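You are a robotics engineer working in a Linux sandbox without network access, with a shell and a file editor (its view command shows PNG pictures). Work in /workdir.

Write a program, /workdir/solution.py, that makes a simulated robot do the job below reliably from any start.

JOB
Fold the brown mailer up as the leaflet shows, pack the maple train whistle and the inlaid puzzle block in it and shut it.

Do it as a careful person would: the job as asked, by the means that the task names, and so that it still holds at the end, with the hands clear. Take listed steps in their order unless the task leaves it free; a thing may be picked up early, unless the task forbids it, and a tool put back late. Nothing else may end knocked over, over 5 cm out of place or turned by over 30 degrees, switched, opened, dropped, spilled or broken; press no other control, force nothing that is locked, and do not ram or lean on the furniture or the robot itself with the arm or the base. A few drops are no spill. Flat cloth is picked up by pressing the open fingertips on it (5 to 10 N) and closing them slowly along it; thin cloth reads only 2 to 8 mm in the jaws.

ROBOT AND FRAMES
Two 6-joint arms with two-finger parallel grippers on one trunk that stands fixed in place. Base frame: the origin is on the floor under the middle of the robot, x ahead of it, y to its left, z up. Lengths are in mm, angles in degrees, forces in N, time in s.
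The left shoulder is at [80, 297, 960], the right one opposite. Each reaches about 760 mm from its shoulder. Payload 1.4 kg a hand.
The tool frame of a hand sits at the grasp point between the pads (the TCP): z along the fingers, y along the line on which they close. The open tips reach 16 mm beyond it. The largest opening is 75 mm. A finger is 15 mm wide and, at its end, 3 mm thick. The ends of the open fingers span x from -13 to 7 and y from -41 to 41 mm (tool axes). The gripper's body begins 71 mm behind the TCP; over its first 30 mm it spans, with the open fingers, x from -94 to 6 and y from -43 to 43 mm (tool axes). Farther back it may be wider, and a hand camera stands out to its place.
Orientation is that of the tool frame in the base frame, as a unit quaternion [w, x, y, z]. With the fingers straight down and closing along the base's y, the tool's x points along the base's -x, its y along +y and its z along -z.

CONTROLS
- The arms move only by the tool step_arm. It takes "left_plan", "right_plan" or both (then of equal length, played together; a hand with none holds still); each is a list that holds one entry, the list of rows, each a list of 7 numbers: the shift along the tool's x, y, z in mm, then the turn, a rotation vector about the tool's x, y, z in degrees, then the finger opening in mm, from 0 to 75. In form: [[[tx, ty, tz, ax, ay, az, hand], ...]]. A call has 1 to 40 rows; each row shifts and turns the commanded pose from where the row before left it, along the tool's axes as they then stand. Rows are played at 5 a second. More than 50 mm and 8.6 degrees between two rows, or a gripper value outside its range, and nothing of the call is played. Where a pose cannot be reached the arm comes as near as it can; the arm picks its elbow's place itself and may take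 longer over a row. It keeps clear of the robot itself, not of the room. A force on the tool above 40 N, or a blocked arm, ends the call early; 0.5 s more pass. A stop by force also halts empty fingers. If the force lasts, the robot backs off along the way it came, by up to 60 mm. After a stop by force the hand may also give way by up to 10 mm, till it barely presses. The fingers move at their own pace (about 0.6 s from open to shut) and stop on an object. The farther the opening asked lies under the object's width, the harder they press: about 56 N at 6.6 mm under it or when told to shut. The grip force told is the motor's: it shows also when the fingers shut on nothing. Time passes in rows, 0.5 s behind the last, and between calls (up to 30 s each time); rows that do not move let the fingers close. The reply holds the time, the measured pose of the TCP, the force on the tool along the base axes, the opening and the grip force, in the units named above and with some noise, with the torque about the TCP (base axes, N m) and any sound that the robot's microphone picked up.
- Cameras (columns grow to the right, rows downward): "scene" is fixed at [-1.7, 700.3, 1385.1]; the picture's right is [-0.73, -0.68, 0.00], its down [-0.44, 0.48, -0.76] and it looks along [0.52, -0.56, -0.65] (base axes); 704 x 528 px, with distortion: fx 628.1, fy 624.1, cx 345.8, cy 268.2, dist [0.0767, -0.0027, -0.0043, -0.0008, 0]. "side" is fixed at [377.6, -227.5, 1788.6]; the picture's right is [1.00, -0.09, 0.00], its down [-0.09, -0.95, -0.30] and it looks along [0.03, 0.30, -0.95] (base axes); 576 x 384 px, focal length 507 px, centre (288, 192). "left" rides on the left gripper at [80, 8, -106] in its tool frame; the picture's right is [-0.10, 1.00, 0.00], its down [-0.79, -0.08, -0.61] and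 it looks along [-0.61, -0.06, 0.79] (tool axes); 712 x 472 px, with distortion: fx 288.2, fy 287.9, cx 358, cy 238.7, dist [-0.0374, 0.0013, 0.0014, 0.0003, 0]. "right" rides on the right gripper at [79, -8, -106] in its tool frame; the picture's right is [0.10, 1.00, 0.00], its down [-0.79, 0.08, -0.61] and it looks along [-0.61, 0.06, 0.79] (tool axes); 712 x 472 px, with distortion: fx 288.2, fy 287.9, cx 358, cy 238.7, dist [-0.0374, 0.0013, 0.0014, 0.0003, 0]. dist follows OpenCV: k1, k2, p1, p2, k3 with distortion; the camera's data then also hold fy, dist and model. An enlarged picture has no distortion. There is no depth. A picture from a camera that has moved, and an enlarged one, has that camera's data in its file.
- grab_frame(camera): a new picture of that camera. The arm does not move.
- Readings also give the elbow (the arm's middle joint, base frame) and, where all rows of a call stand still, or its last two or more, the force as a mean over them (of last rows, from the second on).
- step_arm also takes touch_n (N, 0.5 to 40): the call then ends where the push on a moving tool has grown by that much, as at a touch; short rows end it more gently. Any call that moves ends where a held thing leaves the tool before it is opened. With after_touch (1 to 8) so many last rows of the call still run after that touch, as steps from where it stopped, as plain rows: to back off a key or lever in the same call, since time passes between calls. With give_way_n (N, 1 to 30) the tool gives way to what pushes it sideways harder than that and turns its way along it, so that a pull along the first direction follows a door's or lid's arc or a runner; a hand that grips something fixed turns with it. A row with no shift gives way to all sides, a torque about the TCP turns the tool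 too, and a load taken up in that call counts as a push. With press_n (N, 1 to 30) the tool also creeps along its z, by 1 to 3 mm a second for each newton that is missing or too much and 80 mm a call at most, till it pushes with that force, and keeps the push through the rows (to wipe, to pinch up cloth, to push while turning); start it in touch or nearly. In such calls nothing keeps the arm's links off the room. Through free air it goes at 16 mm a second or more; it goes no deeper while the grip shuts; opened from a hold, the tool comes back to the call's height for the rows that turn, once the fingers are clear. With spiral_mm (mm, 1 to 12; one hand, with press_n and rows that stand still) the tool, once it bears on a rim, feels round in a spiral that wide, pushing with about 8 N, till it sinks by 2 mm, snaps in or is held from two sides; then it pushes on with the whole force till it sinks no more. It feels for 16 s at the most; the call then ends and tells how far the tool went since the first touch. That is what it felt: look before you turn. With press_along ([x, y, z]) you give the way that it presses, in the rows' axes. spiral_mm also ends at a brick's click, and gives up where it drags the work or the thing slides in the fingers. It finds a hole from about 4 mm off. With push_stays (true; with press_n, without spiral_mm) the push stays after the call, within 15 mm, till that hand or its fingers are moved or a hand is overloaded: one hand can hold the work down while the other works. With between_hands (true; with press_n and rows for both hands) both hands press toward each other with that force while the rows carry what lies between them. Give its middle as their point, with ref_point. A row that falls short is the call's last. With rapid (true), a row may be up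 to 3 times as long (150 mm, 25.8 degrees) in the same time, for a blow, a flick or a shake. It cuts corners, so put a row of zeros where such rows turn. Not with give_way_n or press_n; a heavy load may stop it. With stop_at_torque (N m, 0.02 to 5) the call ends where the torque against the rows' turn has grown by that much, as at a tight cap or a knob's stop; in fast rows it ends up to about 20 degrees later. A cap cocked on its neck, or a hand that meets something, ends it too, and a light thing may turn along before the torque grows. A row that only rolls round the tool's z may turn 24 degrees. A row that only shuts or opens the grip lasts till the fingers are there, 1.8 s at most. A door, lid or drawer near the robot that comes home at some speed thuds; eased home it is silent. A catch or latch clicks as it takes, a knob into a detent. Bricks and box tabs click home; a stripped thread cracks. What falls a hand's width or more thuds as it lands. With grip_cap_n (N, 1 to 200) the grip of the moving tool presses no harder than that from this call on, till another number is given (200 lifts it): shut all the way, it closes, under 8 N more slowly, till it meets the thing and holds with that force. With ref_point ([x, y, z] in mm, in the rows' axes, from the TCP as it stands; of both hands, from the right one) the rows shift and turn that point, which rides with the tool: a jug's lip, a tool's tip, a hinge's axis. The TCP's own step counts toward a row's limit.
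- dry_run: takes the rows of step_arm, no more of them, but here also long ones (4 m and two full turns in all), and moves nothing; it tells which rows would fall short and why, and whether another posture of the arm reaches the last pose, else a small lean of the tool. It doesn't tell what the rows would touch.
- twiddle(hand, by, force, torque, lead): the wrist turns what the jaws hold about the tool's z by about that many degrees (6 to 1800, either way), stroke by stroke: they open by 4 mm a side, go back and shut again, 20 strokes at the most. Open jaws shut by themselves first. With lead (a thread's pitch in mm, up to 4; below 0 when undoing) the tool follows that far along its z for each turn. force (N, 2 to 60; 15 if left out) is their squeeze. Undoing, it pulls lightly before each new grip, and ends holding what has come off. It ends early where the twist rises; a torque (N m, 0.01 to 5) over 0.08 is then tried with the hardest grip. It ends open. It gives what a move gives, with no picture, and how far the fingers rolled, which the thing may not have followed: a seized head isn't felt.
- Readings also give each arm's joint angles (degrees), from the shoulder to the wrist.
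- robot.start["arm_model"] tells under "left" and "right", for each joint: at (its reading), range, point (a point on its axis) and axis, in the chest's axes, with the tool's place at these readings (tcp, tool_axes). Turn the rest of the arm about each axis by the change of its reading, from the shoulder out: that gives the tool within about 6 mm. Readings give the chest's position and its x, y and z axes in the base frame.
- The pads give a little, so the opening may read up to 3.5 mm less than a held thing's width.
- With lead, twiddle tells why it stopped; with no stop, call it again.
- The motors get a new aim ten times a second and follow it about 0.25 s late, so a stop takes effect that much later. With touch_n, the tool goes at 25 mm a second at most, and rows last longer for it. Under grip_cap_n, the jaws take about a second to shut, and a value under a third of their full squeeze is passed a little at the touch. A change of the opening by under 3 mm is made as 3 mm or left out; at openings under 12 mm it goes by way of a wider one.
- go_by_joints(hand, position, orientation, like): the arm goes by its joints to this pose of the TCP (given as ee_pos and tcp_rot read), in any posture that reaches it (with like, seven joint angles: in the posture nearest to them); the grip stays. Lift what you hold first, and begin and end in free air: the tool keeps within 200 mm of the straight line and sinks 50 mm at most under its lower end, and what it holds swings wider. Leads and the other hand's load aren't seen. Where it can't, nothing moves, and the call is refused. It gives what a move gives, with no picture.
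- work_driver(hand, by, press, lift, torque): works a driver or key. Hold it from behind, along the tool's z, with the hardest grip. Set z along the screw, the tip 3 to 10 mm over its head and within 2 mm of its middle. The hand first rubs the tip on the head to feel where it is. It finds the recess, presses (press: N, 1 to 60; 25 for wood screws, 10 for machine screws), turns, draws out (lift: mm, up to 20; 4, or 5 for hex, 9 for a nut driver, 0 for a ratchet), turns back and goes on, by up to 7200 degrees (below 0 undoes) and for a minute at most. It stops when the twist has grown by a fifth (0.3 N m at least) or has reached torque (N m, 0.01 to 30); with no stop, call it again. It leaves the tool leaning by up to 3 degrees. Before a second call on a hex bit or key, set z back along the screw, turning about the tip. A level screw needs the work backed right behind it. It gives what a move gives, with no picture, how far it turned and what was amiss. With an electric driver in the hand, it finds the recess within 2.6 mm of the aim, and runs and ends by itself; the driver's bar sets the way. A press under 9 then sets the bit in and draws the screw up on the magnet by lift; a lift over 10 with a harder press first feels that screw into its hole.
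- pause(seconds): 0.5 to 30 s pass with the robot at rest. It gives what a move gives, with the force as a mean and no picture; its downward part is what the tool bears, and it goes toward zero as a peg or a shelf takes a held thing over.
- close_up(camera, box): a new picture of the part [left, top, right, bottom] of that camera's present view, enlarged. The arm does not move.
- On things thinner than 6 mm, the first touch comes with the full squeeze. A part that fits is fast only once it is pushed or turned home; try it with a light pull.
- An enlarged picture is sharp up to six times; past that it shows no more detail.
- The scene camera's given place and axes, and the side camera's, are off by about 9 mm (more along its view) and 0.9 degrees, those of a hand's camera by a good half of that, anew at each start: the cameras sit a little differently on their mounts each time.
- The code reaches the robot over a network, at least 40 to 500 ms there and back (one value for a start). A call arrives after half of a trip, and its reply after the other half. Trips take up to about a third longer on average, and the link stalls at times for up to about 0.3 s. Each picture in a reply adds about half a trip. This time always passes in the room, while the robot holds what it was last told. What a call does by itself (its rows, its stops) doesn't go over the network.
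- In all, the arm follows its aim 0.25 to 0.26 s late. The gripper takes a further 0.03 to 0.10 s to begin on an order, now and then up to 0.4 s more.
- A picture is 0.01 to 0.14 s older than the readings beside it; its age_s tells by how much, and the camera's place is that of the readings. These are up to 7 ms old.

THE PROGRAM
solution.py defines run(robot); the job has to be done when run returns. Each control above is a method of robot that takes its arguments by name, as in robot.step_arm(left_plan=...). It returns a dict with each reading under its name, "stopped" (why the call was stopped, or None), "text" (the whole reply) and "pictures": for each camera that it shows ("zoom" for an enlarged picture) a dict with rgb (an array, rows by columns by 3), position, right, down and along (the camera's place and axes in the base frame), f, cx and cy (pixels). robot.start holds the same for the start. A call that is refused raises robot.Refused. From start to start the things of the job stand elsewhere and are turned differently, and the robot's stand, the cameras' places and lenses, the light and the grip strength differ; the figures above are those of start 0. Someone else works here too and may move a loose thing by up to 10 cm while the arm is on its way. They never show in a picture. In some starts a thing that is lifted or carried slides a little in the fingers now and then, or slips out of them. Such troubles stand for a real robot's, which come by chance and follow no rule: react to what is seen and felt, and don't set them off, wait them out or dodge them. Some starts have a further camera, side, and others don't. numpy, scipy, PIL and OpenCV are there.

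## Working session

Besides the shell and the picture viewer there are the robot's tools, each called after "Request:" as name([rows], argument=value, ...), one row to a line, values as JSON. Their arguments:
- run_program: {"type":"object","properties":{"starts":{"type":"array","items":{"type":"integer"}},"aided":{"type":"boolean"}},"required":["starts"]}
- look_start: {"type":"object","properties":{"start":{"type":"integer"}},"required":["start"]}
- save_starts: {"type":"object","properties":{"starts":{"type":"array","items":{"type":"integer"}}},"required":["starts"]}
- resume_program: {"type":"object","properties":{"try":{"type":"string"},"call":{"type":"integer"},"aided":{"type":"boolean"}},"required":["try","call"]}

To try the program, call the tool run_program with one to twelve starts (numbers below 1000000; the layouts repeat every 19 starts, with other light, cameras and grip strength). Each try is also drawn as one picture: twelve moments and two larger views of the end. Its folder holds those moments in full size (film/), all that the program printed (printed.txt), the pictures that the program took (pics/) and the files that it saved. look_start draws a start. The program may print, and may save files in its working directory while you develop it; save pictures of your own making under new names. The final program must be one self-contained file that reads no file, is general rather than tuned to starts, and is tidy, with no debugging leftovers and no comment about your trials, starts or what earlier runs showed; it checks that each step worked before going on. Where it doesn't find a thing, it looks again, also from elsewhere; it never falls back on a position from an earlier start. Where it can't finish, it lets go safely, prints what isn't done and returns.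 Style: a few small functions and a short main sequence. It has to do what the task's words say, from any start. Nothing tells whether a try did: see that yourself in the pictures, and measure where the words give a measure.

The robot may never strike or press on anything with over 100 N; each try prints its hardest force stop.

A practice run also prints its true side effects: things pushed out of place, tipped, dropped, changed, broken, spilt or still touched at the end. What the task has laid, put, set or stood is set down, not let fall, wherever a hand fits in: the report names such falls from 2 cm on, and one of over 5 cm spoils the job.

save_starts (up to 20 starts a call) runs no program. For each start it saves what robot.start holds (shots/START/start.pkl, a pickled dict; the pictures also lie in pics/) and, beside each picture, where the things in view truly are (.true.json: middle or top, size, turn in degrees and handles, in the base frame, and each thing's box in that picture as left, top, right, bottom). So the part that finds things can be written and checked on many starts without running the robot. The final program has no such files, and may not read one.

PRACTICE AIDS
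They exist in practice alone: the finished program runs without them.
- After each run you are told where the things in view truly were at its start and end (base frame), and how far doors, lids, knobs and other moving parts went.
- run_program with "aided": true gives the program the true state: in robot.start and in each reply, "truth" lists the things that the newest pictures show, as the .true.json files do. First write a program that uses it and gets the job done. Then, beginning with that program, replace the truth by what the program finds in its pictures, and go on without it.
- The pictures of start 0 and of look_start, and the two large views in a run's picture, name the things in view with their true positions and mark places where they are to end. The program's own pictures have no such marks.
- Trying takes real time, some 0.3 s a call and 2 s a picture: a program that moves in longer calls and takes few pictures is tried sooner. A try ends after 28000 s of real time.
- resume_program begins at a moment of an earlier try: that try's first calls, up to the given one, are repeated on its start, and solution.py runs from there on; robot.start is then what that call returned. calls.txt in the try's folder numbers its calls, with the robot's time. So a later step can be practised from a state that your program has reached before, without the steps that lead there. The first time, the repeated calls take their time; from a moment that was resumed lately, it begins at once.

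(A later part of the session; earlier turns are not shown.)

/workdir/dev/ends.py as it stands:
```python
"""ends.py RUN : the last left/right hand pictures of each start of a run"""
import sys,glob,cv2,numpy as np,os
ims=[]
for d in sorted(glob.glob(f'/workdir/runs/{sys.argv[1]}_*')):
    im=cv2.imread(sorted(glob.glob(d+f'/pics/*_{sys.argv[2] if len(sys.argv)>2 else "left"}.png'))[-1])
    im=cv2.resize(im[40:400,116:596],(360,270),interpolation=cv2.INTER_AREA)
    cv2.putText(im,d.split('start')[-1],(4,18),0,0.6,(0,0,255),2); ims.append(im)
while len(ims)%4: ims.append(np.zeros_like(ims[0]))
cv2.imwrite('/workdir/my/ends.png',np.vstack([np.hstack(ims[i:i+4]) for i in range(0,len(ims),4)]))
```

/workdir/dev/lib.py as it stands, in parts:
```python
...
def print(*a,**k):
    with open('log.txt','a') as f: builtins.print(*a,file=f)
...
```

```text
truly, at the start (base frame, mm): brown mailer middle [389.0, 175.0, 741.0], turned -127.0 degrees; maple train whistle middle [487.0, -255.0, 752.0], turned -12.0 degrees; brown mailer inside top [392.0, 173.0, 743.0], turned -127.0 degrees; inlaid puzzle block middle [510.0, -171.0, 752.0], turned -19.0 degrees; brown mailer front wall middle [319.0, 228.0, 741.0], turned to 0.0 degrees (shut 90.0, open 0.0); brown mailer right outer wall middle [312.0, 73.0, 741.0], turned to -0.0 degrees (shut 90.0, open 0.0); brown mailer right front ear middle [246.0, 131.0, 741.0], turned to -0.0 degrees (shut 90.0, open 0.0); brown mailer back wall middle [460.0, 122.0, 741.0], turned to -0.0 degrees (shut 90.0, open 0.0); brown mailer left front ear middle [392.0, 324.0, 741.0], turned to -0.0 degrees (shut 90.0, open 0.0); brown mailer left outer wall middle [466.0, 277.0, 741.0], turned to -0.0 degrees (shut 90.0, open 0.0); brown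 mailer right wall top middle [292.0, 47.0, 741.0], turned to 0.0 degrees (shut 90.0, open 0.0); brown mailer right back ear middle [385.0, 26.0, 741.0], turned to 0.0 degrees (shut 90.0, open 0.0); brown mailer left wall top middle [486.0, 303.0, 741.0], turned to 0.0 degrees (shut 90.0, open 0.0); brown mailer right inner wall middle [272.0, 21.0, 741.0], turned to 0.0 degrees (shut 90.0, open 0.0); brown mailer left back ear middle [532.0, 219.0, 741.0], turned to 0.0 degrees (shut 90.0, open 0.0); brown mailer lid middle [529.0, 69.0, 741.0], turned to -0.0 degrees (shut 90.0, open 0.0)
truly, at the end (base frame, mm): brown mailer middle [360.0, 78.0, 741.0], turned -91.0 degrees; maple train whistle middle [396.0, 71.0, 751.0], turned 90.0 degrees; brown mailer inside top [364.0, 78.0, 743.0], turned -91.0 degrees; inlaid puzzle block middle [341.0, 56.0, 751.0], turned 88.0 degrees; brown mailer left wall top middle [362.0, 173.0, 801.0], turned to 89.6 degrees (shut 90.0, open 0.0); brown mailer left front ear middle [329.0, 174.0, 770.0], turned to 89.5 degrees (shut 90.0, open 0.0); brown mailer left outer wall middle [362.0, 176.0, 771.0], turned to 89.5 degrees (shut 90.0, open 0.0); brown mailer left inner wall middle [362.0, 169.0, 772.0], turned to 89.7 degrees (shut 90.0, open 0.0); order tray middle [499.0, -211.0, 746.0], turned -15.0 degrees; brown mailer left lid wing middle [362.0, 160.0, 777.0], turned to 103.2 degrees (shut 90.0, open 0.0); brown mailer left back ear middle [394.0, 172.0, 769.0], turned to 89.5 degrees (shut 90.0, open 0.0); brown mailer front wall middle [301.0, 79.0, 771.0], turned to 89.1 degrees (shut 90.0, open 0.0)
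truly, parts that move: brown mailer front wall turns from 90 (shut) to 0 (open) degrees: 0 at the start, -0.7 to 138 on the way, 89.1 at the end; brown mailer right outer wall turns from 90 (shut) to 0 (open) degrees: -0 at the start, -0 to 90.4 on the way, 89.5 at the end; brown mailer right front ear turns from 90 (shut) to 0 (open) degrees: -0 at the start, -4.7 to 158.6 on the way, 89.5 at the end; brown mailer back wall turns from 90 (shut) to 0 (open) degrees: -0 at the start, -0.5 to 147.6 on the way, 91.3 at the end; brown mailer left front ear turns from 90 (shut) to 0 (open) degrees: -0 at the start, -36 to 163.2 on the way, 89.5 at the end; brown mailer left outer wall turns from 90 (shut) to 0 (open) degrees: -0 at the start, -0 to 90.6 on the way, 89.5 at the end; brown mailer right wall top turns from 90 (shut) to 0 (open) degrees: 0 at the start, 0 to 94 on the way, 92.2 at the end; brown mailer right back ear turns from 90 (shut) to 0 (open) degrees: 0 at the start, -27.8 to 151.3 on the way, 89.5 at the end
The mailer is folded, packed and shut.

start 9508: the program ran to its end; ended at 2411 s after 734 calls; force stops 0; side effects: none; picture: runs/094_start9508/film.png
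truly, at the start (base frame, mm): brown mailer middle [329.0, 240.0, 741.0], turned -68.0 degrees; maple train whistle middle [450.0, -77.0, 752.0], turned -133.0 degrees; brown mailer inside top [333.0, 241.0, 743.0], turned -68.0 degrees; inlaid puzzle block middle [511.0, -139.0, 752.0], turned -140.0 degrees; brown mailer front wall middle [248.0, 207.0, 741.0], turned to 0.0 degrees (shut 90.0, open 0.0); brown mailer back wall middle [412.0, 273.0, 741.0], turned to -0.0 degrees (shut 90.0, open 0.0); brown mailer left outer wall middle [282.0, 358.0, 741.0], turned to -0.0 degrees (shut 90.0, open 0.0); brown mailer left front ear middle [203.0, 319.0, 741.0], turned to -0.0 degrees (shut 90.0, open 0.0); brown mailer right outer wall middle [377.0, 121.0, 741.0], turned to -0.0 degrees (shut 90.0, open 0.0); brown mailer right front ear middle [294.0, 95.0, 741.0], turned to -0.0 degrees (shut 90.0, open 0.0); brown mailer left back ear middle [365.0, 384.0, 741.0], turned to 0.0 degrees (shut 90.0, open 0.0); brown mailer left wall top middle [269.0, 389.0, 741.0], turned to 0.0 degrees (shut 90.0, open 0.0); brown mailer right back ear middle [456.0, 160.0, 741.0], turned to 0.0 degrees (shut 90.0, open 0.0); brown mailer right wall top middle [390.0, 90.0, 741.0], turned to 0.0 degrees (shut 90.0, open 0.0); brown mailer left inner wall middle [257.0, 419.0, 741.0], turned to 0.0 degrees (shut 90.0, open 0.0); brown mailer lid middle [492.0, 305.0, 741.0], turned to -0.0 degrees (shut 90.0, open 0.0)
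truly, at the end (base frame, mm): brown mailer middle [390.0, 145.0, 741.0], turned -89.0 degrees; maple train whistle middle [425.0, 141.0, 751.0], turned -87.0 degrees; brown mailer inside top [394.0, 145.0, 743.0], turned -89.0 degrees; inlaid puzzle block middle [374.0, 120.0, 751.0], turned -89.0 degrees; brown mailer left wall top middle [389.0, 240.0, 801.0], turned to 90.3 degrees (shut 90.0, open 0.0); brown mailer left front ear middle [356.0, 240.0, 770.0], turned to 89.5 degrees (shut 90.0, open 0.0); brown mailer left outer wall middle [389.0, 244.0, 771.0], turned to 89.5 degrees (shut 90.0, open 0.0); brown mailer left inner wall middle [389.0, 236.0, 771.0], turned to 89.0 degrees (shut 90.0, open 0.0); brown mailer left lid wing middle [389.0, 227.0, 777.0], turned to 103.2 degrees (shut 90.0, open 0.0); brown mailer left back ear middle [421.0, 241.0, 769.0], turned to 89.5 degrees (shut 90.0, open 0.0); brown mailer front wall middle [331.0, 144.0, 771.0], turned to 89.2 degrees (shut 90.0, open 0.0); brown mailer tuck flap middle [334.0, 144.0, 770.0], turned to 88.5 degrees (shut 90.0, open 0.0); brown mailer lid middle [391.0, 145.0, 798.0], turned to 91.1 degrees (shut 90.0, open 0.0); brown mailer back wall middle [449.0, 146.0, 771.0], turned to 91.2 degrees (shut 90.0, open 0.0)
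truly, parts that move: brown mailer front wall turns from 90 (shut) to 0 (open) degrees: 0 at the start, -0.8 to 137.4 on the way, 89.2 at the end; brown mailer back wall turns from 90 (shut) to 0 (open) degrees: -0 at the start, -0 to 146.9 on the way, 91.2 at the end; brown mailer left outer wall turns from 90 (shut) to 0 (open) degrees: -0 at the start, -0 to 90.6 on the way, 89.5 at the end; brown mailer left front ear turns from 90 (shut) to 0 (open) degrees: -0 at the start, -34.9 to 161.3 on the way, 89.5 at the end; brown mailer right outer wall turns from 90 (shut) to 0 (open) degrees: -0 at the start, -0 to 90.5 on the way, 89.5 at the end; brown mailer right front ear turns from 90 (shut) to 0 (open) degrees: -0 at the start, -3.9 to 161 on the way, 89.5 at the end; brown mailer left back ear turns from 90 (shut) to 0 (open) degrees: 0 at the start, -27.4 to 156.3 on the way, 89.5 at the end; brown mailer left wall top turns from 90 (shut) to 0 (open) degrees: 0 at the start, -0.1 to 92.4 on the way, 90.3 at the end
The mailer is folded, packed and shut.

start 9511: the program ran to its end; ended at 2195 s after 688 calls; force stops 0; side effects: none; picture: runs/094_start9511/film.png
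truly, at the start (base frame, mm): brown mailer middle [356.0, 51.0, 741.0], turned -96.0 degrees; maple train whistle middle [396.0, -294.0, 752.0], turned -162.0 degrees; brown mailer inside top [360.0, 51.0, 743.0], turned -96.0 degrees; inlaid puzzle block middle [418.0, -378.0, 752.0], turned -169.0 degrees; order tray middle [407.0, -337.0, 746.0], turned -165.0 degrees; brown mailer front wall middle [268.0, 61.0, 741.0], turned to 0.0 degrees (shut 90.0, open 0.0); brown mailer right front ear middle [256.0, -60.0, 741.0], turned to -0.0 degrees (shut 90.0, open 0.0); brown mailer left front ear middle [282.0, 181.0, 741.0], turned to -0.0 degrees (shut 90.0, open 0.0); brown mailer right inner wall middle [335.0, -141.0, 741.0], turned to 0.0 degrees (shut 90.0, open 0.0); brown mailer right outer wall middle [342.0, -76.0, 741.0], turned to -0.0 degrees (shut 90.0, open 0.0); brown mailer left outer wall middle [370.0, 178.0, 741.0], turned to -0.0 degrees (shut 90.0, open 0.0); brown mailer back wall middle [444.0, 41.0, 741.0], turned to -0.0 degrees (shut 90.0, open 0.0); brown mailer right wall top middle [339.0, -109.0, 741.0], turned to 0.0 degrees (shut 90.0, open 0.0); brown mailer left wall top middle [373.0, 211.0, 741.0], turned to 0.0 degrees (shut 90.0, open 0.0); brown mailer right back ear middle [430.0, -79.0, 741.0], turned to 0.0 degrees (shut 90.0, open 0.0); brown mailer left back ear middle [456.0, 162.0, 741.0], turned to 0.0 degrees (shut 90.0, open 0.0)
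truly, at the end (base frame, mm): brown mailer middle [370.0, 78.0, 741.0], turned -90.0 degrees; maple train whistle middle [407.0, 69.0, 751.0], turned -90.0 degrees; brown mailer inside top [374.0, 78.0, 743.0], turned -90.0 degrees; inlaid puzzle block middle [354.0, 47.0, 751.0], turned -93.0 degrees; order tray middle [405.0, -326.0, 746.0], turned -165.0 degrees; brown mailer left wall top middle [370.0, 174.0, 801.0], turned to 89.1 degrees (shut 90.0, open 0.0); brown mailer left front ear middle [337.0, 174.0, 770.0], turned to 89.5 degrees (shut 90.0, open 0.0); brown mailer left outer wall middle [370.0, 177.0, 771.0], turned to 89.5 degrees (shut 90.0, open 0.0); brown mailer left inner wall middle [370.0, 170.0, 772.0], turned to 90.2 degrees (shut 90.0, open 0.0); brown mailer left lid wing middle [370.0, 160.0, 777.0], turned to 103.2 degrees (shut 90.0, open 0.0); brown mailer left back ear middle [403.0, 173.0, 769.0], turned to 89.5 degrees (shut 90.0, open 0.0)
truly, parts that move: brown mailer front wall turns from 90 (shut) to 0 (open) degrees: 0 at the start, -1.1 to 137.5 on the way, 89.1 at the end; brown mailer right front ear turns from 90 (shut) to 0 (open) degrees: -0 at the start, -4 to 162.2 on the way, 89.5 at the end; brown mailer left front ear turns from 90 (shut) to 0 (open) degrees: -0 at the start, -34.9 to 159.1 on the way, 89.5 at the end; brown mailer right inner wall turns from 90 (shut) to 0 (open) degrees: 0 at the start, 0 to 108.3 on the way, 87.1 at the end; brown mailer right outer wall turns from 90 (shut) to 0 (open) degrees: -0 at the start, -0.1 to 90.5 on the way, 89.5 at the end; brown mailer left outer wall turns from 90 (shut) to 0 (open) degrees: -0 at the start, -0 to 90.6 on the way, 89.5 at the end; brown mailer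 back wall turns from 90 (shut) to 0 (open) degrees: -0 at the start, -0.7 to 147.5 on the way, 91.3 at the end; brown mailer right wall top turns from 90 (shut) to 0 (open) degrees: 0 at the start, 0 to 94 on the way, 92.2 at the end
The mailer is folded, packed and shut.

start 9516: the program ran to its end; ended at 2510 s after 691 calls; force stops 0; side effects: none; picture: runs/094_start9516/film.png
truly, at the start (base frame, mm): brown mailer middle [325.0, 108.0, 741.0], turned -86.0 degrees; maple train whistle middle [295.0, -268.0, 752.0], turned -96.0 degrees; brown mailer inside top [329.0, 108.0, 743.0], turned -86.0 degrees; inlaid puzzle block middle [381.0, -283.0, 752.0], turned -103.0 degrees; brown mailer front wall middle [237.0, 102.0, 741.0], turned to 0.0 degrees (shut 90.0, open 0.0); brown mailer back wall middle [413.0, 114.0, 741.0], turned to -0.0 degrees (shut 90.0, open 0.0); brown mailer right outer wall middle [334.0, -20.0, 741.0], turned to -0.0 degrees (shut 90.0, open 0.0); brown mailer right front ear middle [246.0, -19.0, 741.0], turned to -0.0 degrees (shut 90.0, open 0.0); brown mailer right back ear middle [420.0, -7.0, 741.0], turned to 0.0 degrees (shut 90.0, open 0.0); brown mailer right wall top middle [336.0, -52.0, 741.0], turned to 0.0 degrees (shut 90.0, open 0.0); brown mailer left outer wall middle [316.0, 236.0, 741.0], turned to -0.0 degrees (shut 90.0, open 0.0); brown mailer right inner wall middle [338.0, -85.0, 741.0], turned to 0.0 degrees (shut 90.0, open 0.0); brown mailer left front ear middle [230.0, 223.0, 741.0], turned to -0.0 degrees (shut 90.0, open 0.0); brown mailer left back ear middle [404.0, 235.0, 741.0], turned to 0.0 degrees (shut 90.0, open 0.0); brown mailer lid middle [500.0,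 120.0, 741.0], turned to -0.0 degrees (shut 90.0, open 0.0); brown mailer left wall top middle [314.0, 269.0, 741.0], turned to 0.0 degrees (shut 90.0, open 0.0)
truly, at the end (base frame, mm): brown mailer middle [387.0, 81.0, 741.0], turned -90.0 degrees; maple train whistle middle [424.0, 77.0, 751.0], turned -90.0 degrees; brown mailer inside top [391.0, 81.0, 743.0], turned -90.0 degrees; inlaid puzzle block middle [370.0, 50.0, 751.0], turned -93.0 degrees; order tray middle [331.0, -274.0, 746.0], turned -99.0 degrees; brown mailer left wall top middle [388.0, 176.0, 801.0], turned to 89.3 degrees (shut 90.0, open 0.0); brown mailer left front ear middle [354.0, 176.0, 770.0], turned to 89.5 degrees (shut 90.0, open 0.0); brown mailer left outer wall middle [388.0, 179.0, 771.0], turned to 89.5 degrees (shut 90.0, open 0.0); brown mailer left inner wall middle [388.0, 172.0, 772.0], turned to 90.0 degrees (shut 90.0, open 0.0); brown mailer left lid wing middle [388.0, 163.0, 777.0], turned to 103.2 degrees (shut 90.0, open 0.0); brown mailer left back ear middle [420.0, 176.0, 769.0], turned to 89.5 degrees (shut 90.0, open 0.0)
truly, parts that move: brown mailer front wall turns from 90 (shut) to 0 (open) degrees: 0 at the start, -1.7 to 137.3 on the way, 89.1 at the end; brown mailer back wall turns from 90 (shut) to 0 (open) degrees: -0 at the start, -0.5 to 146.8 on the way, 91.3 at the end; brown mailer right outer wall turns from 90 (shut) to 0 (open) degrees: -0 at the start, -0.2 to 90.4 on the way, 89.5 at the end; brown mailer right front ear turns from 90 (shut) to 0 (open) degrees: -0 at the start, -3.8 to 160 on the way, 89.5 at the end; brown mailer right back ear turns from 90 (shut) to 0 (open) degrees: 0 at the start, -25.8 to 151.7 on the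 way, 89.5 at the end; brown mailer right wall top turns from 90 (shut) to 0 (open) degrees: 0 at the start, 0 to 94.1 on the way, 92.1 at the end; brown mailer left outer wall turns from 90 (shut) to 0 (open) degrees: -0 at the start, -0 to 90.5 on the way, 89.5 at the end; brown mailer right inner wall turns from 90 (shut) to 0 (open) degrees: 0 at the start, 0 to 108.4 on the way, 87.2 at the end
The mailer is folded, packed and shut.

start 9509: the program ran to its end; ended at 2384 s after 690 calls; force stops 0; side effects: none; picture: runs/094_start9509/film.png
truly, at the start (base frame, mm): brown mailer middle [409.0, 166.0, 741.0], turned -82.0 degrees; maple train whistle middle [441.0, -247.0, 752.0], turned -82.0 degrees; brown mailer inside top [413.0, 167.0, 743.0], turned -82.0 degrees; inlaid puzzle block middle [528.0, -239.0, 752.0], turned -89.0 degrees; brown mailer front wall middle [322.0, 154.0, 741.0], turned to 0.0 degrees (shut 90.0, open 0.0); brown mailer left front ear middle [305.0, 274.0, 741.0], turned to -0.0 degrees (shut 90.0, open 0.0); brown mailer right front ear middle [340.0, 34.0, 741.0], turned to -0.0 degrees (shut 90.0, open 0.0); brown mailer left outer wall middle [390.0, 293.0, 741.0], turned to -0.0 degrees (shut 90.0, open 0.0); brown mailer left wall top middle [386.0, 326.0, 741.0], turned to 0.0 degrees (shut 90.0, open 0.0); brown mailer right outer wall middle [427.0, 40.0, 741.0], turned to -0.0 degrees (shut 90.0, open 0.0); brown mailer back wall middle [497.0, 179.0, 741.0], turned to -0.0 degrees (shut 90.0, open 0.0); brown mailer left inner wall middle [381.0, 357.0, 741.0], turned to 0.0 degrees (shut 90.0, open 0.0); brown mailer right wall top middle [432.0, 7.0, 741.0], turned to 0.0 degrees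 (shut 90.0, open 0.0); brown mailer left back ear middle [478.0, 299.0, 741.0], turned to 0.0 degrees (shut 90.0, open 0.0); brown mailer right inner wall middle [437.0, -25.0, 741.0], turned to 0.0 degrees (shut 90.0, open 0.0); brown mailer right back ear middle [513.0, 59.0, 741.0], turned to 0.0 degrees (shut 90.0, open 0.0)
truly, at the end (base frame, mm): brown mailer middle [354.0, 78.0, 741.0], turned -94.0 degrees; maple train whistle middle [391.0, 71.0, 751.0], turned -92.0 degrees; brown mailer inside top [358.0, 78.0, 743.0], turned -94.0 degrees; inlaid puzzle block middle [338.0, 57.0, 751.0], turned -94.0 degrees; brown mailer left wall top middle [361.0, 173.0, 801.0], turned to 89.9 degrees (shut 90.0, open 0.0); brown mailer left front ear middle [327.0, 175.0, 770.0], turned to 89.5 degrees (shut 90.0, open 0.0); brown mailer left outer wall middle [361.0, 177.0, 771.0], turned to 89.5 degrees (shut 90.0, open 0.0); brown mailer left inner wall middle [360.0, 169.0, 772.0], turned to 89.4 degrees (shut 90.0, open 0.0); brown mailer left lid wing middle [360.0, 160.0, 777.0], turned to 103.1 degrees (shut 90.0, open 0.0); brown mailer left back ear middle [393.0, 171.0, 769.0], turned to 89.5 degrees (shut 90.0, open 0.0); brown mailer front wall middle [295.0, 82.0, 771.0], turned to 89.1 degrees (shut 90.0, open 0.0); brown mailer tuck flap middle [298.0, 82.0, 770.0], turned to 88.6 degrees (shut 90.0, open 0.0); order tray middle [487.0, -243.0, 746.0], turned -85.0 degrees
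truly, parts that move: brown mailer front wall turns from 90 (shut) to 0 (open) degrees: 0 at the start, -0.6 to 137.9 on the way, 89.1 at the end; brown mailer left front ear turns from 90 (shut) to 0 (open) degrees: -0 at the start, -34.5 to 156.2 on the way, 89.5 at the end; brown mailer right front ear turns from 90 (shut) to 0 (open) degrees: -0 at the start, -4.6 to 159.3 on the way, 89.5 at the end; brown mailer left outer wall turns from 90 (shut) to 0 (open) degrees: -0 at the start, -0 to 90.5 on the way, 89.5 at the end; brown mailer left wall top turns from 90 (shut) to 0 (open) degrees: 0 at the start, 0 to 91.8 on the way, 89.9 at the end; brown mailer right outer wall turns from 90 (shut) to 0 (open) degrees: -0 at the start, -0.2 to 90.5 on the way, 89.5 at the end; brown mailer back wall turns from 90 (shut) to 0 (open) degrees: -0 at the start, -0.8 to 147.7 on the way, 91.3 at the end; brown mailer left inner wall turns from 90 (shut) to 0 (open) degrees: 0 at the start, 0 to 107 on the way, 89.4 at the end
The mailer is folded, packed and shut.

start 9514: the program ran to its end; ended at 2456 s after 718 calls; force stops 0; side effects: none; picture: runs/094_start9514/film.png
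truly, at the start (base frame, mm): brown mailer middle [303.0, 160.0, 741.0], turned -83.0 degrees; maple train whistle middle [448.0, -312.0, 752.0], turned -37.0 degrees; brown mailer inside top [307.0, 161.0, 743.0], turned -83.0 degrees; inlaid puzzle block middle [504.0, -246.0, 752.0], turned -44.0 degrees; brown mailer right front ear middle [230.0, 30.0, 741.0], turned to -0.0 degrees (shut 90.0, open 0.0); brown mailer front wall middle [215.0, 150.0, 741.0], turned to -0.0 degrees (shut 90.0, open 0.0); brown mailer right outer wall middle [318.0, 33.0, 741.0], turned to -0.0 degrees (shut 90.0, open 0.0); brown mailer right wall top middle [322.0, 0.0, 741.0], turned to 0.0 degrees (shut 90.0, open 0.0); brown mailer right inner wall middle [325.0, -32.0, 741.0], turned to 0.0 degrees (shut 90.0, open 0.0); brown mailer right back ear middle [404.0, 50.0, 741.0], turned to 0.0 degrees (shut 90.0, open 0.0); brown mailer back wall middle [391.0, 171.0, 741.0], turned to -0.0 degrees (shut 90.0, open 0.0); brown mailer left front ear middle [202.0, 270.0, 741.0], turned to -0.0 degrees (shut 90.0, open 0.0); brown mailer left outer wall middle [288.0, 287.0, 741.0], turned to -0.0 degrees (shut 90.0, open 0.0); brown mailer left wall top middle [284.0, 320.0, 741.0], turned to 0.0 degrees (shut 90.0, open 0.0); brown mailer left back ear middle [375.0, 291.0, 741.0], turned to 0.0 degrees (shut 90.0, open 0.0); brown mailer right lid wing middle [491.0, 73.0, 741.0], turned to 0.0 degrees (shut 90.0, open 0.0)
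truly, at the end (base frame, mm): brown mailer middle [365.0, 72.0, 741.0], turned -88.0 degrees; maple train whistle middle [399.0, 66.0, 751.0], turned 91.0 degrees; inlaid puzzle block middle [346.0, 45.0, 751.0], turned 93.0 degrees; brown mailer left wall top middle [362.0, 167.0, 801.0], turned to 87.9 degrees (shut 90.0, open 0.0); brown mailer left front ear middle [329.0, 166.0, 770.0], turned to 89.5 degrees (shut 90.0, open 0.0); brown mailer left outer wall middle [362.0, 171.0, 771.0], turned to 89.5 degrees (shut 90.0, open 0.0); brown mailer left inner wall middle [363.0, 163.0, 772.0], turned to 91.4 degrees (shut 90.0, open 0.0); brown mailer left lid wing middle [363.0, 154.0, 777.0], turned to 103.2 degrees (shut 90.0, open 0.0); brown mailer left back ear middle [395.0, 168.0, 769.0], turned to 89.5 degrees (shut 90.0, open 0.0); order tray middle [483.0, -272.0, 746.0], turned -40.0 degrees
truly, parts that move: brown mailer right front ear turns from 90 (shut) to 0 (open) degrees: -0 at the start, -4.3 to 158.4 on the way, 89.5 at the end; brown mailer front wall turns from 90 (shut) to 0 (open) degrees: -0 at the start, -0.1 to 137.7 on the way, 89.3 at the end; brown mailer right outer wall turns from 90 (shut) to 0 (open) degrees: -0 at the start, -0.6 to 90.5 on the way, 89.5 at the end; brown mailer right wall top turns from 90 (shut) to 0 (open) degrees: 0 at the start, 0 to 93.9 on the way, 91.8 at the end; brown mailer right inner wall turns from 90 (shut) to 0 (open) degrees: 0 at the start, 0 to 110.5 on the way, 87.5 at the end; brown mailer right back ear turns from 90 (shut) to 0 (open) degrees: 0 at the start, -27.6 to 158.3 on the way, 89.5 at the end; brown mailer back wall turns from 90 (shut) to 0 (open) degrees: -0 at the start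, -0.1 to 147.4 on the way, 91.1 at the end; brown mailer left front ear turns from 90 (shut) to 0 (open) degrees: -0 at the start, -34.4 to 154.5 on the way, 89.5 at the end
The mailer is folded, packed and shut.
```

```bash
cd /workdir; cp solution.py dev/submitted_094.py; python3 dev/ends.py 094
grep -n -i -E "stop|force" runs/094_start9505/calls.txt | head
```

```text
(no output)
```

View /workdir/my/ends.png

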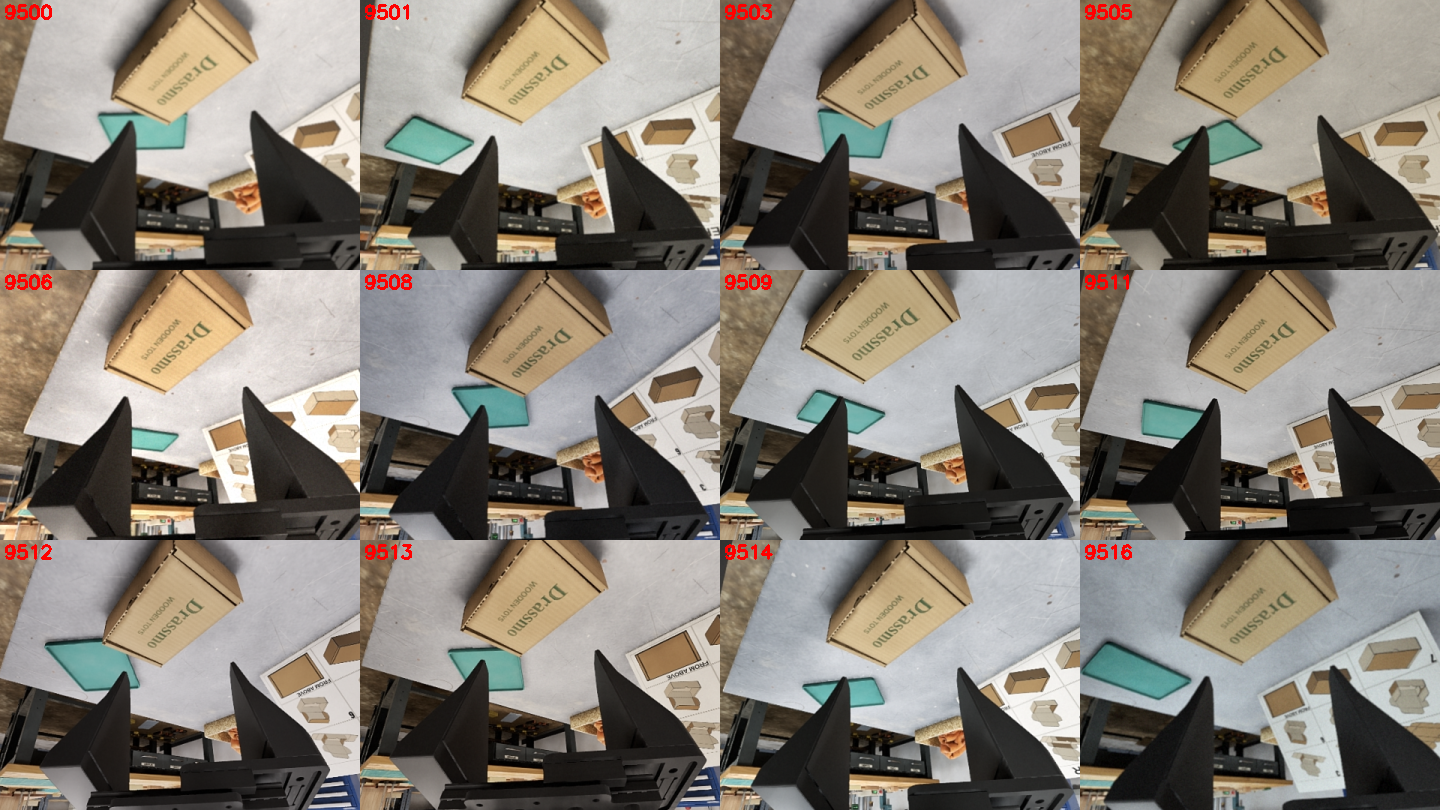

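```bash
cd /workdir; ls runs/094_start9505; head -20 runs/094_start9505/calls.txt; cat runs/094_start9505/printed.txt; cat src/e_rig.py | sed -n 1,225p
```

```text
calls.txt
film
film.png
pics
printed.txt
solution.py
1 4.4 s step_arm
2 5.5 s go_by_joints
3 9.8 s step_arm
4 10.8 s go_by_joints
5 16.0 s step_arm
6 16.3 s grab_frame
7 21.6 s step_arm
8 29.8 s step_arm
9 30.2 s grab_frame
10 34.9 s step_arm
11 35.2 s grab_frame
12 41.2 s step_arm
13 41.5 s grab_frame
14 48.6 s step_arm
15 48.9 s grab_frame
16 57.0 s step_arm
17 57.3 s grab_frame
18 63.0 s step_arm
19 63.3 s grab_frame
20 70.6 s step_arm
The mailer is folded, packed and shut.
# ---------------------------------------------------------------- moving the arms

@dataclass
class Way:
    """A waypoint: the tool's true pose, the opening, and a force for the fingertips to exert there."""
    tool: np.ndarray
    opening: float
    push: tuple = (0, 0, 0)
    at: tuple = tuple(FINGERTIP)       # where the force acts, in the tool frame

    def shifted(self, shift):
        return replace(self, tool=pose(shift) @ self.tool, push=(0, 0, 0))

    def within(self, frame):
        """This waypoint, given in a frame, in the base frame."""
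        return Way(frame @ self.tool, self.opening, frame[:3, :3] @ vec(*self.push))

    def toward(self, other, share):
        twist = to_twist(inverse(self.tool) @ other.tool)
        tool = self.tool @ from_twist(share * twist)
        tip = (1 - share) * apply(self.tool, FINGERTIP) + share * apply(other.tool, FINGERTIP)
        tool[:3, 3] += tip - apply(tool, FINGERTIP)
        return Way(tool, (1 - share) * self.opening + share * other.opening,
                   (1 - share) * vec(*self.push) + share * vec(*other.push), other.at)


def steps_between(start, end, pace, turn_pace):
    twist = to_twist(inverse(start) @ end)
    return int(np.ceil(max(np.linalg.norm(twist[:3]) / pace, np.linalg.norm(twist[3:]) / turn_pace, 1e-3)))


class Arm:
    """One arm: its last readings, the waypoint it is bound for and the command that takes it there."""

    def __init__(self, side, belief, reply):
        self.side, self.name, self.belief = side, HAND[side], belief
        self.read(reply)
        self.opening = min(self.width, 75.0)
        self.trim = np.zeros(6)
        self.load = np.zeros((0, 4))             # balls that fill what it carries
        self.restart()

    def read(self, reply):
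        w, x, y, z = reply[f"{self.name}_tcp_rot"]
        self.reading = pose(reply[f"{self.name}_ee_pos"], Rotation.from_quat([x, y, z, w]).as_matrix())
        self.joints = solve_joints(self.side, self.reading)
        self.width = reply[f"{self.name}_gripper_width"]
        self.force = vec(*reply.get(f"{self.name}_mean force", reply[f"{self.name}_contact_force"]))

    def restart(self, command=None):
        """Go on from where a motion has ended early; after a stop, the robot takes the readings for its command."""
        self.command, self.goal, self.push = self.joints if command is None else command, self.joints, (0, 0, 0)
        self.heading, self.unsure = np.zeros(6), True

    def tool_at(self, joints):
        return true_pose(self.side, joints, self.belief[self.name])

    def joints_for(self, tool):
        return readings_for(self.side, tool, self.belief[self.name])

    def limits(self, margin=0):
        """The readings between which the joints are free; one whose reading is off meets a stop that much sooner."""
        offsets = self.belief[self.name][:6]
        return JOINT_LOW - np.minimum(offsets, 0) + margin, JOINT_HIGH - np.maximum(offsets, 0) - margin

    def nearest_to(self, tool, margin=0):
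        return np.clip(self.joints_for(tool), *self.limits(margin))

    @property
    def tool(self):
        return self.tool_at(self.joints)

    @property
    def holds(self):
        return self.opening == 0 and self.width > 0.8

    @property
    def way(self):
        return Way(self.tool_at(self.goal), self.opening, self.push)

    def command_for(self, way):
        """Joint command for the next waypoint, ahead of it by the friction's lag and the springs' give."""
        joints = self.nearest_to(way.tool)
        self.heading = np.clip(self.heading + (joints - self.goal) / 0.25, -1, 1)
        self.goal, self.push, self.opening = joints, way.push, way.opening * (way.opening > 12)
        give = np.degrees(joint_torques(self.side, joints, vec(*way.push), way.at) / 1000 / STIFFNESS)
        return np.clip(joints + give + FRICTION_LAG * self.heading + self.trim, JOINT_LOW, JOINT_HIGH)


class Rig:
    """The robot: both arms, the cameras and what has been learnt from them."""

    def __init__(self, robot):
        self.robot, self.belief = robot, Belief()
        self.clicks, self.seated = 0, set()              # the clicks heard, and the side walls pressed home
        self.arms = {side: Arm(side, self.belief, robot.start) for side in HAND}
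        self.left, self.right = self.arms[LEFT], self.arms[RIGHT]
        self.tray, *self.items = make_things()
        self.near_end, self.far_end = 200.0, 600.0       # between these x the table is known to be free
        self.doubted = np.inf                            # the mailer's place, if the last glance did not show it there

    def call(self, control, **arguments):
        try:
            reply = getattr(self.robot, control)(**arguments)
        except self.robot.Refused as refusal:
            return {"stopped": "refused", "text": str(refusal)}
        self.clicks += reply["text"].count("click")
        if "left_ee_pos" in reply:
            for arm in self.arms.values():
                arm.read(reply)
        return reply

    def picture(self, camera):
        """A new picture, in which what the arms and their loads hide is marked."""
        holder = {arm.name: arm for arm in self.arms.values()}.get(camera)
        picture = Picture(camera, self.call("grab_frame", camera=camera)["pictures"][camera], holder)
        self.belief.reset(camera, 0 * SHAKE, SHAKE)
        back = inverse(self.belief.camera(picture))
        for arm in self.arms.values():
            centres, radii = arm_balls(arm, arm.joints, arm.width)
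            if arm is holder:
                centres, radii = apply(arm.tool, arm.load[:, :3]), arm.load[:, 3]
            picture.block(apply(back, centres), radii)
        return picture

    def learn(self, picture, reach=0, swing=0, step=4):
        """Fit the flat blank to a picture, and with it the camera's errors; tells whether the blank was made out."""
        guess = deepcopy(self.belief)
        guess.seek([picture], reach, swing, step)
        guess.refine([picture], self.belief, 8 + min(reach / 4, 20))
        found, seen = guess.support([picture])
        log(f"learn {picture.camera} {found:.0f}/{seen:.0f}")
        if found > max(0.45 * seen, 30):
            self.belief.adopt(guess)
        return found > max(0.45 * seen, 30)

    def study(self, pictures):
        """Make out the mailer's place and creases, nearby or else farther off; tells whether that has succeeded."""
        self.belief.slacken((3, 3, 1), 2)
        guess, found, seen = self.belief.attempt(pictures, 20, 8, 4)
        if found < 0.45 * seen:
            wider = self.belief.attempt(pictures, 112, 32, 8)
            guess, found, seen = max((guess, found, seen), wider, key=lambda each: each[1])
        self.fit = found, seen
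        if found > 0.33 * seen:
            self.belief.adopt(guess)
        return found > 0.33 * seen

    def glance(self, arm):
        """Correct the estimate from where a hand is, just before it touches the mailer.

        If the picture does not bear the estimate out, the step is called off, unless a survey has just confirmed it."""
        picture = self.picture(arm.name)
        self.belief.loosen(arm.name, ARM_DRIFT)
        self.belief.slacken((0.5, 0.5, 0.2), 1)
        guess = deepcopy(self.belief)
        guess.refine([picture], self.belief, 8)
        found, seen = guess.support([picture])
        self.fit = found, seen
        confirmed, self.doubted = (abs(self.belief["place"] - self.doubted) < (8, 8, 3)).all(), np.inf
        if found < 0.3 * seen - 20 and not confirmed:
            self.doubted = self.belief["place"].copy()
            raise Astray
        if found > max(0.3 * seen, 15):
            self.belief.adopt(guess)

    def crease(self, hinge, expected):
        """A crease's angle as both hands see it from where they are."""
        self.belief.expect({hinge: expected}, 25)
        return self.belief.attempt([self.picture(name) for name in HAND.values()], 20, 8, 4)[0][hinge]

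    def spot(self, picture, thing, near, reach):
        return thing.locate(picture, self.belief.camera(picture), near, reach)

    def other(self, arm):
        return self.arms[-arm.side]

    def move(self, paths, pace=35, rest=1, again=2, **options):
        """Play the waypoints of one or both arms together, at so many mm a row; go on after a stop that has passed."""
        rows, legs, commands = {arm: [] for arm in paths}, [], {arm: [arm.command] for arm in paths}
        for leg in range(max(map(len, paths.values()))):
            spans = {arm: (arm.way, path[min(leg, len(path) - 1)]) for arm, path in paths.items()}
            count = max(steps_between(start.tool, end.tool, pace, min(7, pace / 2)) for start, end in spans.values())
            for step in range(1, count + 1):
                ways = {arm: start.toward(end, step / count) for arm, (start, end) in spans.items()}
                self.add_rows(rows, commands, ways)
            legs += [leg] * (max(map(len, rows.values())) - len(legs))
        for arm in rows:
            rows[arm] += [[0.0] * 6 + [float(arm.opening)]] * rest
        for first in range(0, len(legs) + rest, 40):
            plans = {f"{arm.name}_plan": [rows[arm][first:first + 40]] for arm in rows}
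            reply = self.call("step_arm", **plans, **options)
            if reply["stopped"] or "out of reach" in reply["text"]:
                found = re.search(r"row (\d+)", reply["text"])
                row = min(first + (int(found[1]) - 1 if found else 0), len(legs) - 1)
                for arm in rows:
                    arm.restart(None if reply["stopped"] else np.mean(commands[arm][row:row + 2], 0))
                if not (reply["stopped"] and again) or max(np.linalg.norm(arm.force) for arm in rows) > 20:
                    return False
                left = {arm: path[min(legs[row], len(path) - 1):] for arm, path in paths.items()}
                return self.move(left, min(pace, 15), rest, again - 1, **options)
        return True

    @staticmethod
    def add_rows(rows, commands, ways):
        spans = {arm: (arm.command, arm.command_for(way)) for arm, way in ways.items()}
        count = max(steps_between(linkage(arm.side, start)[2], linkage(arm.side, end)[2], 45, 8)
                    for arm, (start, end) in spans.items())
        for arm, (start, end) in spans.items():
            commands[arm] += list(np.linspace(start, end, count + 1)[1:])
            tools = linkage(arm.side, np.array(commands[arm][-count - 1:]))[2]
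            rows[arm] += [[*to_twist(inverse(before) @ after).tolist(), float(arm.opening)]
                          for before, after in zip(tools, tools[1:])]
            arm.command = end

    def settle(self, *arms, within=1.2):
        """Correct the commands till the fingertips read where they are bound; less strictly as the joints stick."""
        for allowed in within + 0.6 * np.arange(5):
            off = [arm for arm in arms
                   if np.linalg.norm(apply(arm.tool, FINGERTIP) - apply(arm.way.tool, FINGERTIP)) > allowed]
            if not off:
                return
            for arm in off:
                arm.trim = np.clip(arm.trim + 0.8 * (arm.goal - arm.joints), -3, 3)
            self.move({arm: [arm.way] for arm in off})
```

```bash
cd /workdir; cat src/i_pack.py; cat src/m_main.py; cat dev/plan.py | head -80
```

```text
# ---------------------------------------------------------------- packing

def pack_plan(rig, arm, item):
    """Take an item across its width and lay it along a wall of the mailer, leaning away from that wall."""
    lying, width = inverse(rig.belief.place) @ item.pose, item.size[1]

    def stage(centre, heading, leans, favoured, up, opening, touching):
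        pitch, flip, lean, tip = grid(range(60, 121, 10), (0, 180), leans, (-10, -5, 0, 5, 10))
        grasps = touch((0, 0, 2.5 - item.size[2] / 2), aim(0, pitch)).tool @ pose(3 * X)
        rise = up + width / 2 * abs(cos_sin(lean)[1]) + (opening < width + 10) * item.size[0] / 2 * abs(cos_sin(tip)[1])
        rotation = turn(Z, heading) @ turn(X, lean) @ turn(Y, tip) @ turn(Z, flip)
        tools = pose(centre + np.outer(rise, Z), rotation) @ grasps
        costs = ((lean - favoured) / 6) ** 2 + ((pitch - 90) / 30) ** 2 + (tip / 7) ** 2
        costs += 1e3 * (opening > width + 10) * abs(tip)
        costs += np.exp(np.minimum(-ease(arm, Way(pose(60 * (up == 0) * Z) @ rig.belief.place @ tools, opening)), 10))
        return Stage(Way(tools, opening, (0, 0, -1.5 * (up == 0))), {}, touching, costs, pitch)

    heading, away = to_twist(lying)[5], -np.sign(item.spot)
    taking = [stage(lying[:3, 3], heading, range(-15, 16, 3), 0, up, width + 22, ("tray", "table")) for up in (55, 0)]
    bed = vec(item.spot, arm.side * (60 - item.size[0] / 2), BOARD + item.size[2] / 2)
    laying = [stage(bed, 90, away * np.arange(2, 26, 2), away * 11, up, width + 5, ("table", "floor"))
              for up in (80, 0)]
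    return plan(rig, arm, taking + laying)


def pick_up(rig, arm, item, above, around):
    """Grip an item as it is seen to lie from just above it, and lift it; gives the waypoint at which it was taken."""
    lying = item.pose
    travel(rig, arm, above)
    rig.settle(arm)
    if not rig.spot(rig.picture(arm.name), item, lying[:3, 3], 30):
        raise Astray
    change = to_twist(inverse(lying) @ item.pose)
    change[5] = wrapped(change[5], 180)
    log("item", change, item.score)
    if np.linalg.norm(change) > 30:
        raise Astray
    around = around.within(lying @ from_twist(change) @ inverse(lying))
    rig.move({arm: [around.shifted(28 * Z)]}, pace=10)
    rig.settle(arm)
    rig.move({arm: [around]}, pace=6, rest=2)
    rig.st("around", arm)
    if apply(arm.tool, FINGERTIP)[2] < apply(around.tool, FINGERTIP)[2] + 9:
        rig.move({arm: [replace(around, opening=0)]}, rest=5, grip_cap_n=200)
    rig.st("grip", arm)
    if abs(arm.width - item.size[1] + 1) > 4:
        rig.move({arm: [around, around.shifted(55 * Z)]}, pace=10)
        raise Astray
    rig.move({arm: [replace(around.shifted(30 * Z), opening=0)]}, pace=10)
    spots = np.column_stack(grid(np.linspace(-0.5, 0.5, 6), (-0.5, 0.5), [0])) * (item.size - 16)
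    arm.load = np.column_stack([apply(inverse(around.tool) @ item.pose, spots), np.full(len(spots), 17)])
    return around


def set_down(rig, arm, laid):
    """Lower the held item till it rests, and draw the opened fingers off it."""
    above = replace(laid.shifted(55 * Z), opening=0)
    if np.linalg.norm(above.tool[:3, 3] - arm.tool[:3, 3]) > 70:
        travel(rig, arm, above)
    arm.load = arm.load[:0]
    if not arm.holds:
        let_go(rig, arm, back=0)
        raise Astray
    rig.move({arm: [above, replace(laid.shifted(10 * Z), opening=0), replace(laid, opening=0)]}, pace=8, rest=3)
    rig.st("laid", arm)
    rig.move({arm: [replace(laid, push=(0, 0, 0))]}, rest=4)
    rig.move({arm: [laid.shifted(-25 * laid.tool[:3, 2]), laid.shifted(80 * Z)]}, pace=8)


def pack(rig, item):
    """Put an item into the mailer; if the mailer turns out to have moved, put the item back."""
    bed = apply(rig.belief.place, item.spot * X)
    find(rig, item, *[each.pose[:3, 3] for each in (item, rig.tray) if each.pose is not None], bed)
    if is_packed(rig, item):
        return
    found = min((pack_plan(rig, arm, item) for arm in rig.arms.values()), key=lambda each: each.cost)
    if found.cost > HOPELESS:
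        raise Unfinished(f"the {item.name} is out of reach")
    arm, (above, around, over, laid) = found.arm, found.ways
    park(rig, rig.other(arm))
    taken = pick_up(rig, arm, item, above.within(rig.belief.place), around.within(rig.belief.place))
    try:
        approach(rig, replace(found, ways=[replace(over, opening=0)]))
    except Unfinished:
        set_down(rig, arm, taken)
        raise
    set_down(rig, arm, laid.within(rig.belief.place))
    rig.spot(rig.picture(arm.name), item, bed, 50)
    rig.belief.expect()


def is_packed(rig, item):
    return item.pose is not None and (abs(apply(inverse(rig.belief.place), item.pose[:3, 3])[:2]) < (48, 70)).all()


def pack_items(rig):
    move_to(rig, *PACKING_PLACE)
    for item in rig.items:
        insist(rig, f"the {item.name} is not in the mailer", lambda: is_packed(rig, item), pack, item)
# ---------------------------------------------------------------- the job

STEPS = {"find the blank": get_bearings, "raise the back and front walls": raise_walls, "fold the ears in": fold_ears,
         "roll the side walls over": fold_sides, "pack the whistle and the block": pack_items,
         "bend the lid's wings and tuck": bend_flaps, "shut the lid": shut_lid}


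def clear_hands(rig):
    for arm in rig.arms.values():
        if arm.holds:
            release(rig, arm)
    for arm in rig.arms.values():
        with suppress(Unfinished):
            park(rig, arm)


def run(robot):
    rig, to_do = Rig(robot), list(STEPS)
    try:
        while to_do:
            STEPS[to_do[0]](rig)
            rig.mark(STEPS[to_do[0]].__name__)
            to_do.pop(0)
        print("The mailer is folded, packed and shut.")
    except Unfinished as failure:
        print(f"Stopped, because {failure}. Not done: {', '.join(to_do)}.")
    clear_hands(rig)
"""offline feasibility helpers"""
import sys; sys.path.insert(0,'/workdir/dev')
from harness import *
LAY=[(315,253,-24),(330,99,-13),(371,273,8),(468,237,37),(332,276,16),(389,175,-37),(397,57,-13),(264,111,3),(329,240,22),(409,166,8),(467,205,32),(356,51,-6),(367,205,-21),(299,222,-5),(303,160,7),(418,30,4),(325,108,4),(472,242,-39),(276,164,26)]
def PL(x,y,h): return pose((x,y,TABLE),turn(Z,h))
FLAT={k:0. for k in HINGES}
E0=np.zeros(15)
def margin(side,tool): return joint_margin(readings_for(side,tool,E0))
_c={}
def cloud(g):
    g=round(g)
    if g not in _c:
        P=model.gripper_parts(g); _c[g]=(np.vstack([P['f+'][::3],P['f-'][::3]]),np.vstack([P[k][::2] for k in model.BODY]))
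    return _c[g]
def dist(name,M,pts):
    L=apply(inverse(M),pts); d2=outside_by(name,L); dz=abs(L[:,2]-1.5)-1.5
    return np.where((d2<0)&(dz<0),np.maximum(d2,dz),np.hypot(np.maximum(d2,0),np.maximum(dz,0))).min()
def gaps(tool,g,ang,touching=()):
    "tool in box frame"
    f,b=(apply(tool,c) for c in cloud(g)); al=np.vstack([f,b]); out={'table':al[:,2].min()}
    for k,M in panel_poses(np.eye(4),ang).items(): out[k]=dist(k,M,b if k in touching else al)
    return out
def worst(d): k=min(d,key=d.get); return round(d[k]),SHORT.get(k,k)
def platform(tool):
    body=apply(tool,[(8,0,16),(100,0,-120),(-44,0,-190)]+[(x,y,-80) for x in(-94,6) for y in(-64,64)])
    return np.maximum(body[:,0]-160,body[:,2]-872).min()
def grasp(sx,side,r,d,phi,flip):
    c,s=cos_sin(phi)
    return pose((sx*(59+r),side*(95+d),1.5),axes_from(-vec(sx*c,side*s,0),flip*vec(sx*s,-side*c,0)))
class FakeRobot:
    start=pickle.load(open('/workdir/shots/9/start.pkl','rb'))
def blank_rig(place=(400,180,0),**angles):
    rig=Dev(FakeRobot); rig.robot=None; rig.far_end=2000; rig.belief.reset('place',place,.1); rig.gauge=np.zeros(3)
    rig.tray.pose=pose((486,-243,TABLE+11),turn(Z,5))
    for a in rig.arms.values():
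        a.joints=PARKED.copy(); a.restart(); a.unsure=False
    for k,v in angles.items(): rig.belief.reset({v:k for k,v in SHORT.items()}[k],v,.1)
    return rig
def why(rig,arm,stages,p):
    out=[]
    for st,w in zip(stages,p.ways):
        pl=rig.belief.place if st.place is None else st.place; r=Room(rig,arm,pl,st.angles,st.touching); w=w.within(pl); s=r.spare(w)
        q=arm.joints_for(w.tool); m=np.minimum(q-JOINT_LOW,JOINT_HIGH-q); d={**r.last,f'j{m.argmin()+1}':m.min()-5,'plat':ease(arm,w)-4.99}; k=min(d,key=d.get)
        out.append(f'{s:.0f}{SHORT.get(k,k)[:4]}')
    return ' '.join(out)
```

```bash
cd /workdir; ls runs/094_start9511/pics | grep png | tr '\n' ' '; echo; ls runs/094_start9511/film; echo; python3 - <<'EOF'
import re
for s in ('9505',):
    L=[l.split() for l in open(f'/workdir/runs/094_start{s}/calls.txt')]
    print(len(L), set(' '.join(l[3:]) for l in L))
EOF
```

```text
000_left.png 000_right.png 000_scene.png 000_side.png 008_left.png 013_right.png 015_right.png 018_right.png 021_right.png 024_right.png 027_right.png 032_left.png 034_left.png 037_left.png 040_left.png 043_left.png 046_left.png 049_scene.png 051_right.png 056_left.png 068_left.png 072_right.png 075_scene.png 077_left.png 093_left.png 097_right.png 099_scene.png 101_left.png 119_left.png 122_right.png 125_scene.png 127_left.png 138_left.png 142_right.png 144_scene.png 146_left.png 161_left.png 165_right.png 167_scene.png 170_right.png 181_left.png 185_right.png 187_scene.png 189_left.png 200_left.png 203_right.png 205_scene.png 207_left.png 220_left.png 224_right.png 226_scene.png 228_right.png 241_left.png 244_right.png 246_scene.png 248_left.png 256_right.png 258_scene.png 260_right.png 270_right.png 272_scene.png 274_right.png 285_right.png 287_scene.png 292_left.png 295_right.png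 297_scene.png 299_right.png 307_left.png 309_scene.png 311_left.png 321_left.png 323_scene.png 325_left.png 336_left.png 338_scene.png 340_left.png 351_left.png 374_left.png 377_right.png 379_scene.png 381_left.png 388_right.png 390_scene.png 394_right.png 396_scene.png 398_right.png 424_left.png 427_right.png 429_scene.png 432_right.png 443_left.png 446_right.png 448_scene.png 450_left.png 467_left.png 470_right.png 472_scene.png 474_right.png 489_left.png 492_right.png 494_scene.png 496_right.png 500_right.png 506_right.png 514_right.png 518_left.png 521_right.png 524_scene.png 526_right.png 530_right.png 538_right.png 546_right.png 550_left.png 553_right.png 555_scene.png 557_right.png 567_left.png 570_right.png 572_scene.png 574_right.png 582_left.png 584_scene.png 586_left.png 600_left.png 602_scene.png 604_left.png 622_right.png 624_scene.png 626_right.png 639_right.png 641_scene.png 643_right.png 657_right.png 659_scene.png 661_right.png 681_left.png 683_scene.png 685_left.png 699_left.png 700_right.png 730_left.png 733_right.png 735_scene.png 
00_0s.png
01_88s.png
02_177s.png
03_354s.png
04_640s.png
05_842s.png
06_1111s.png
07_1356s.png
08_1633s.png
09_1793s.png
10_2013s.png
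11_2195s.png

697 {'pause', 'grab_frame', 'go_by_joints', 'step_arm'}
```

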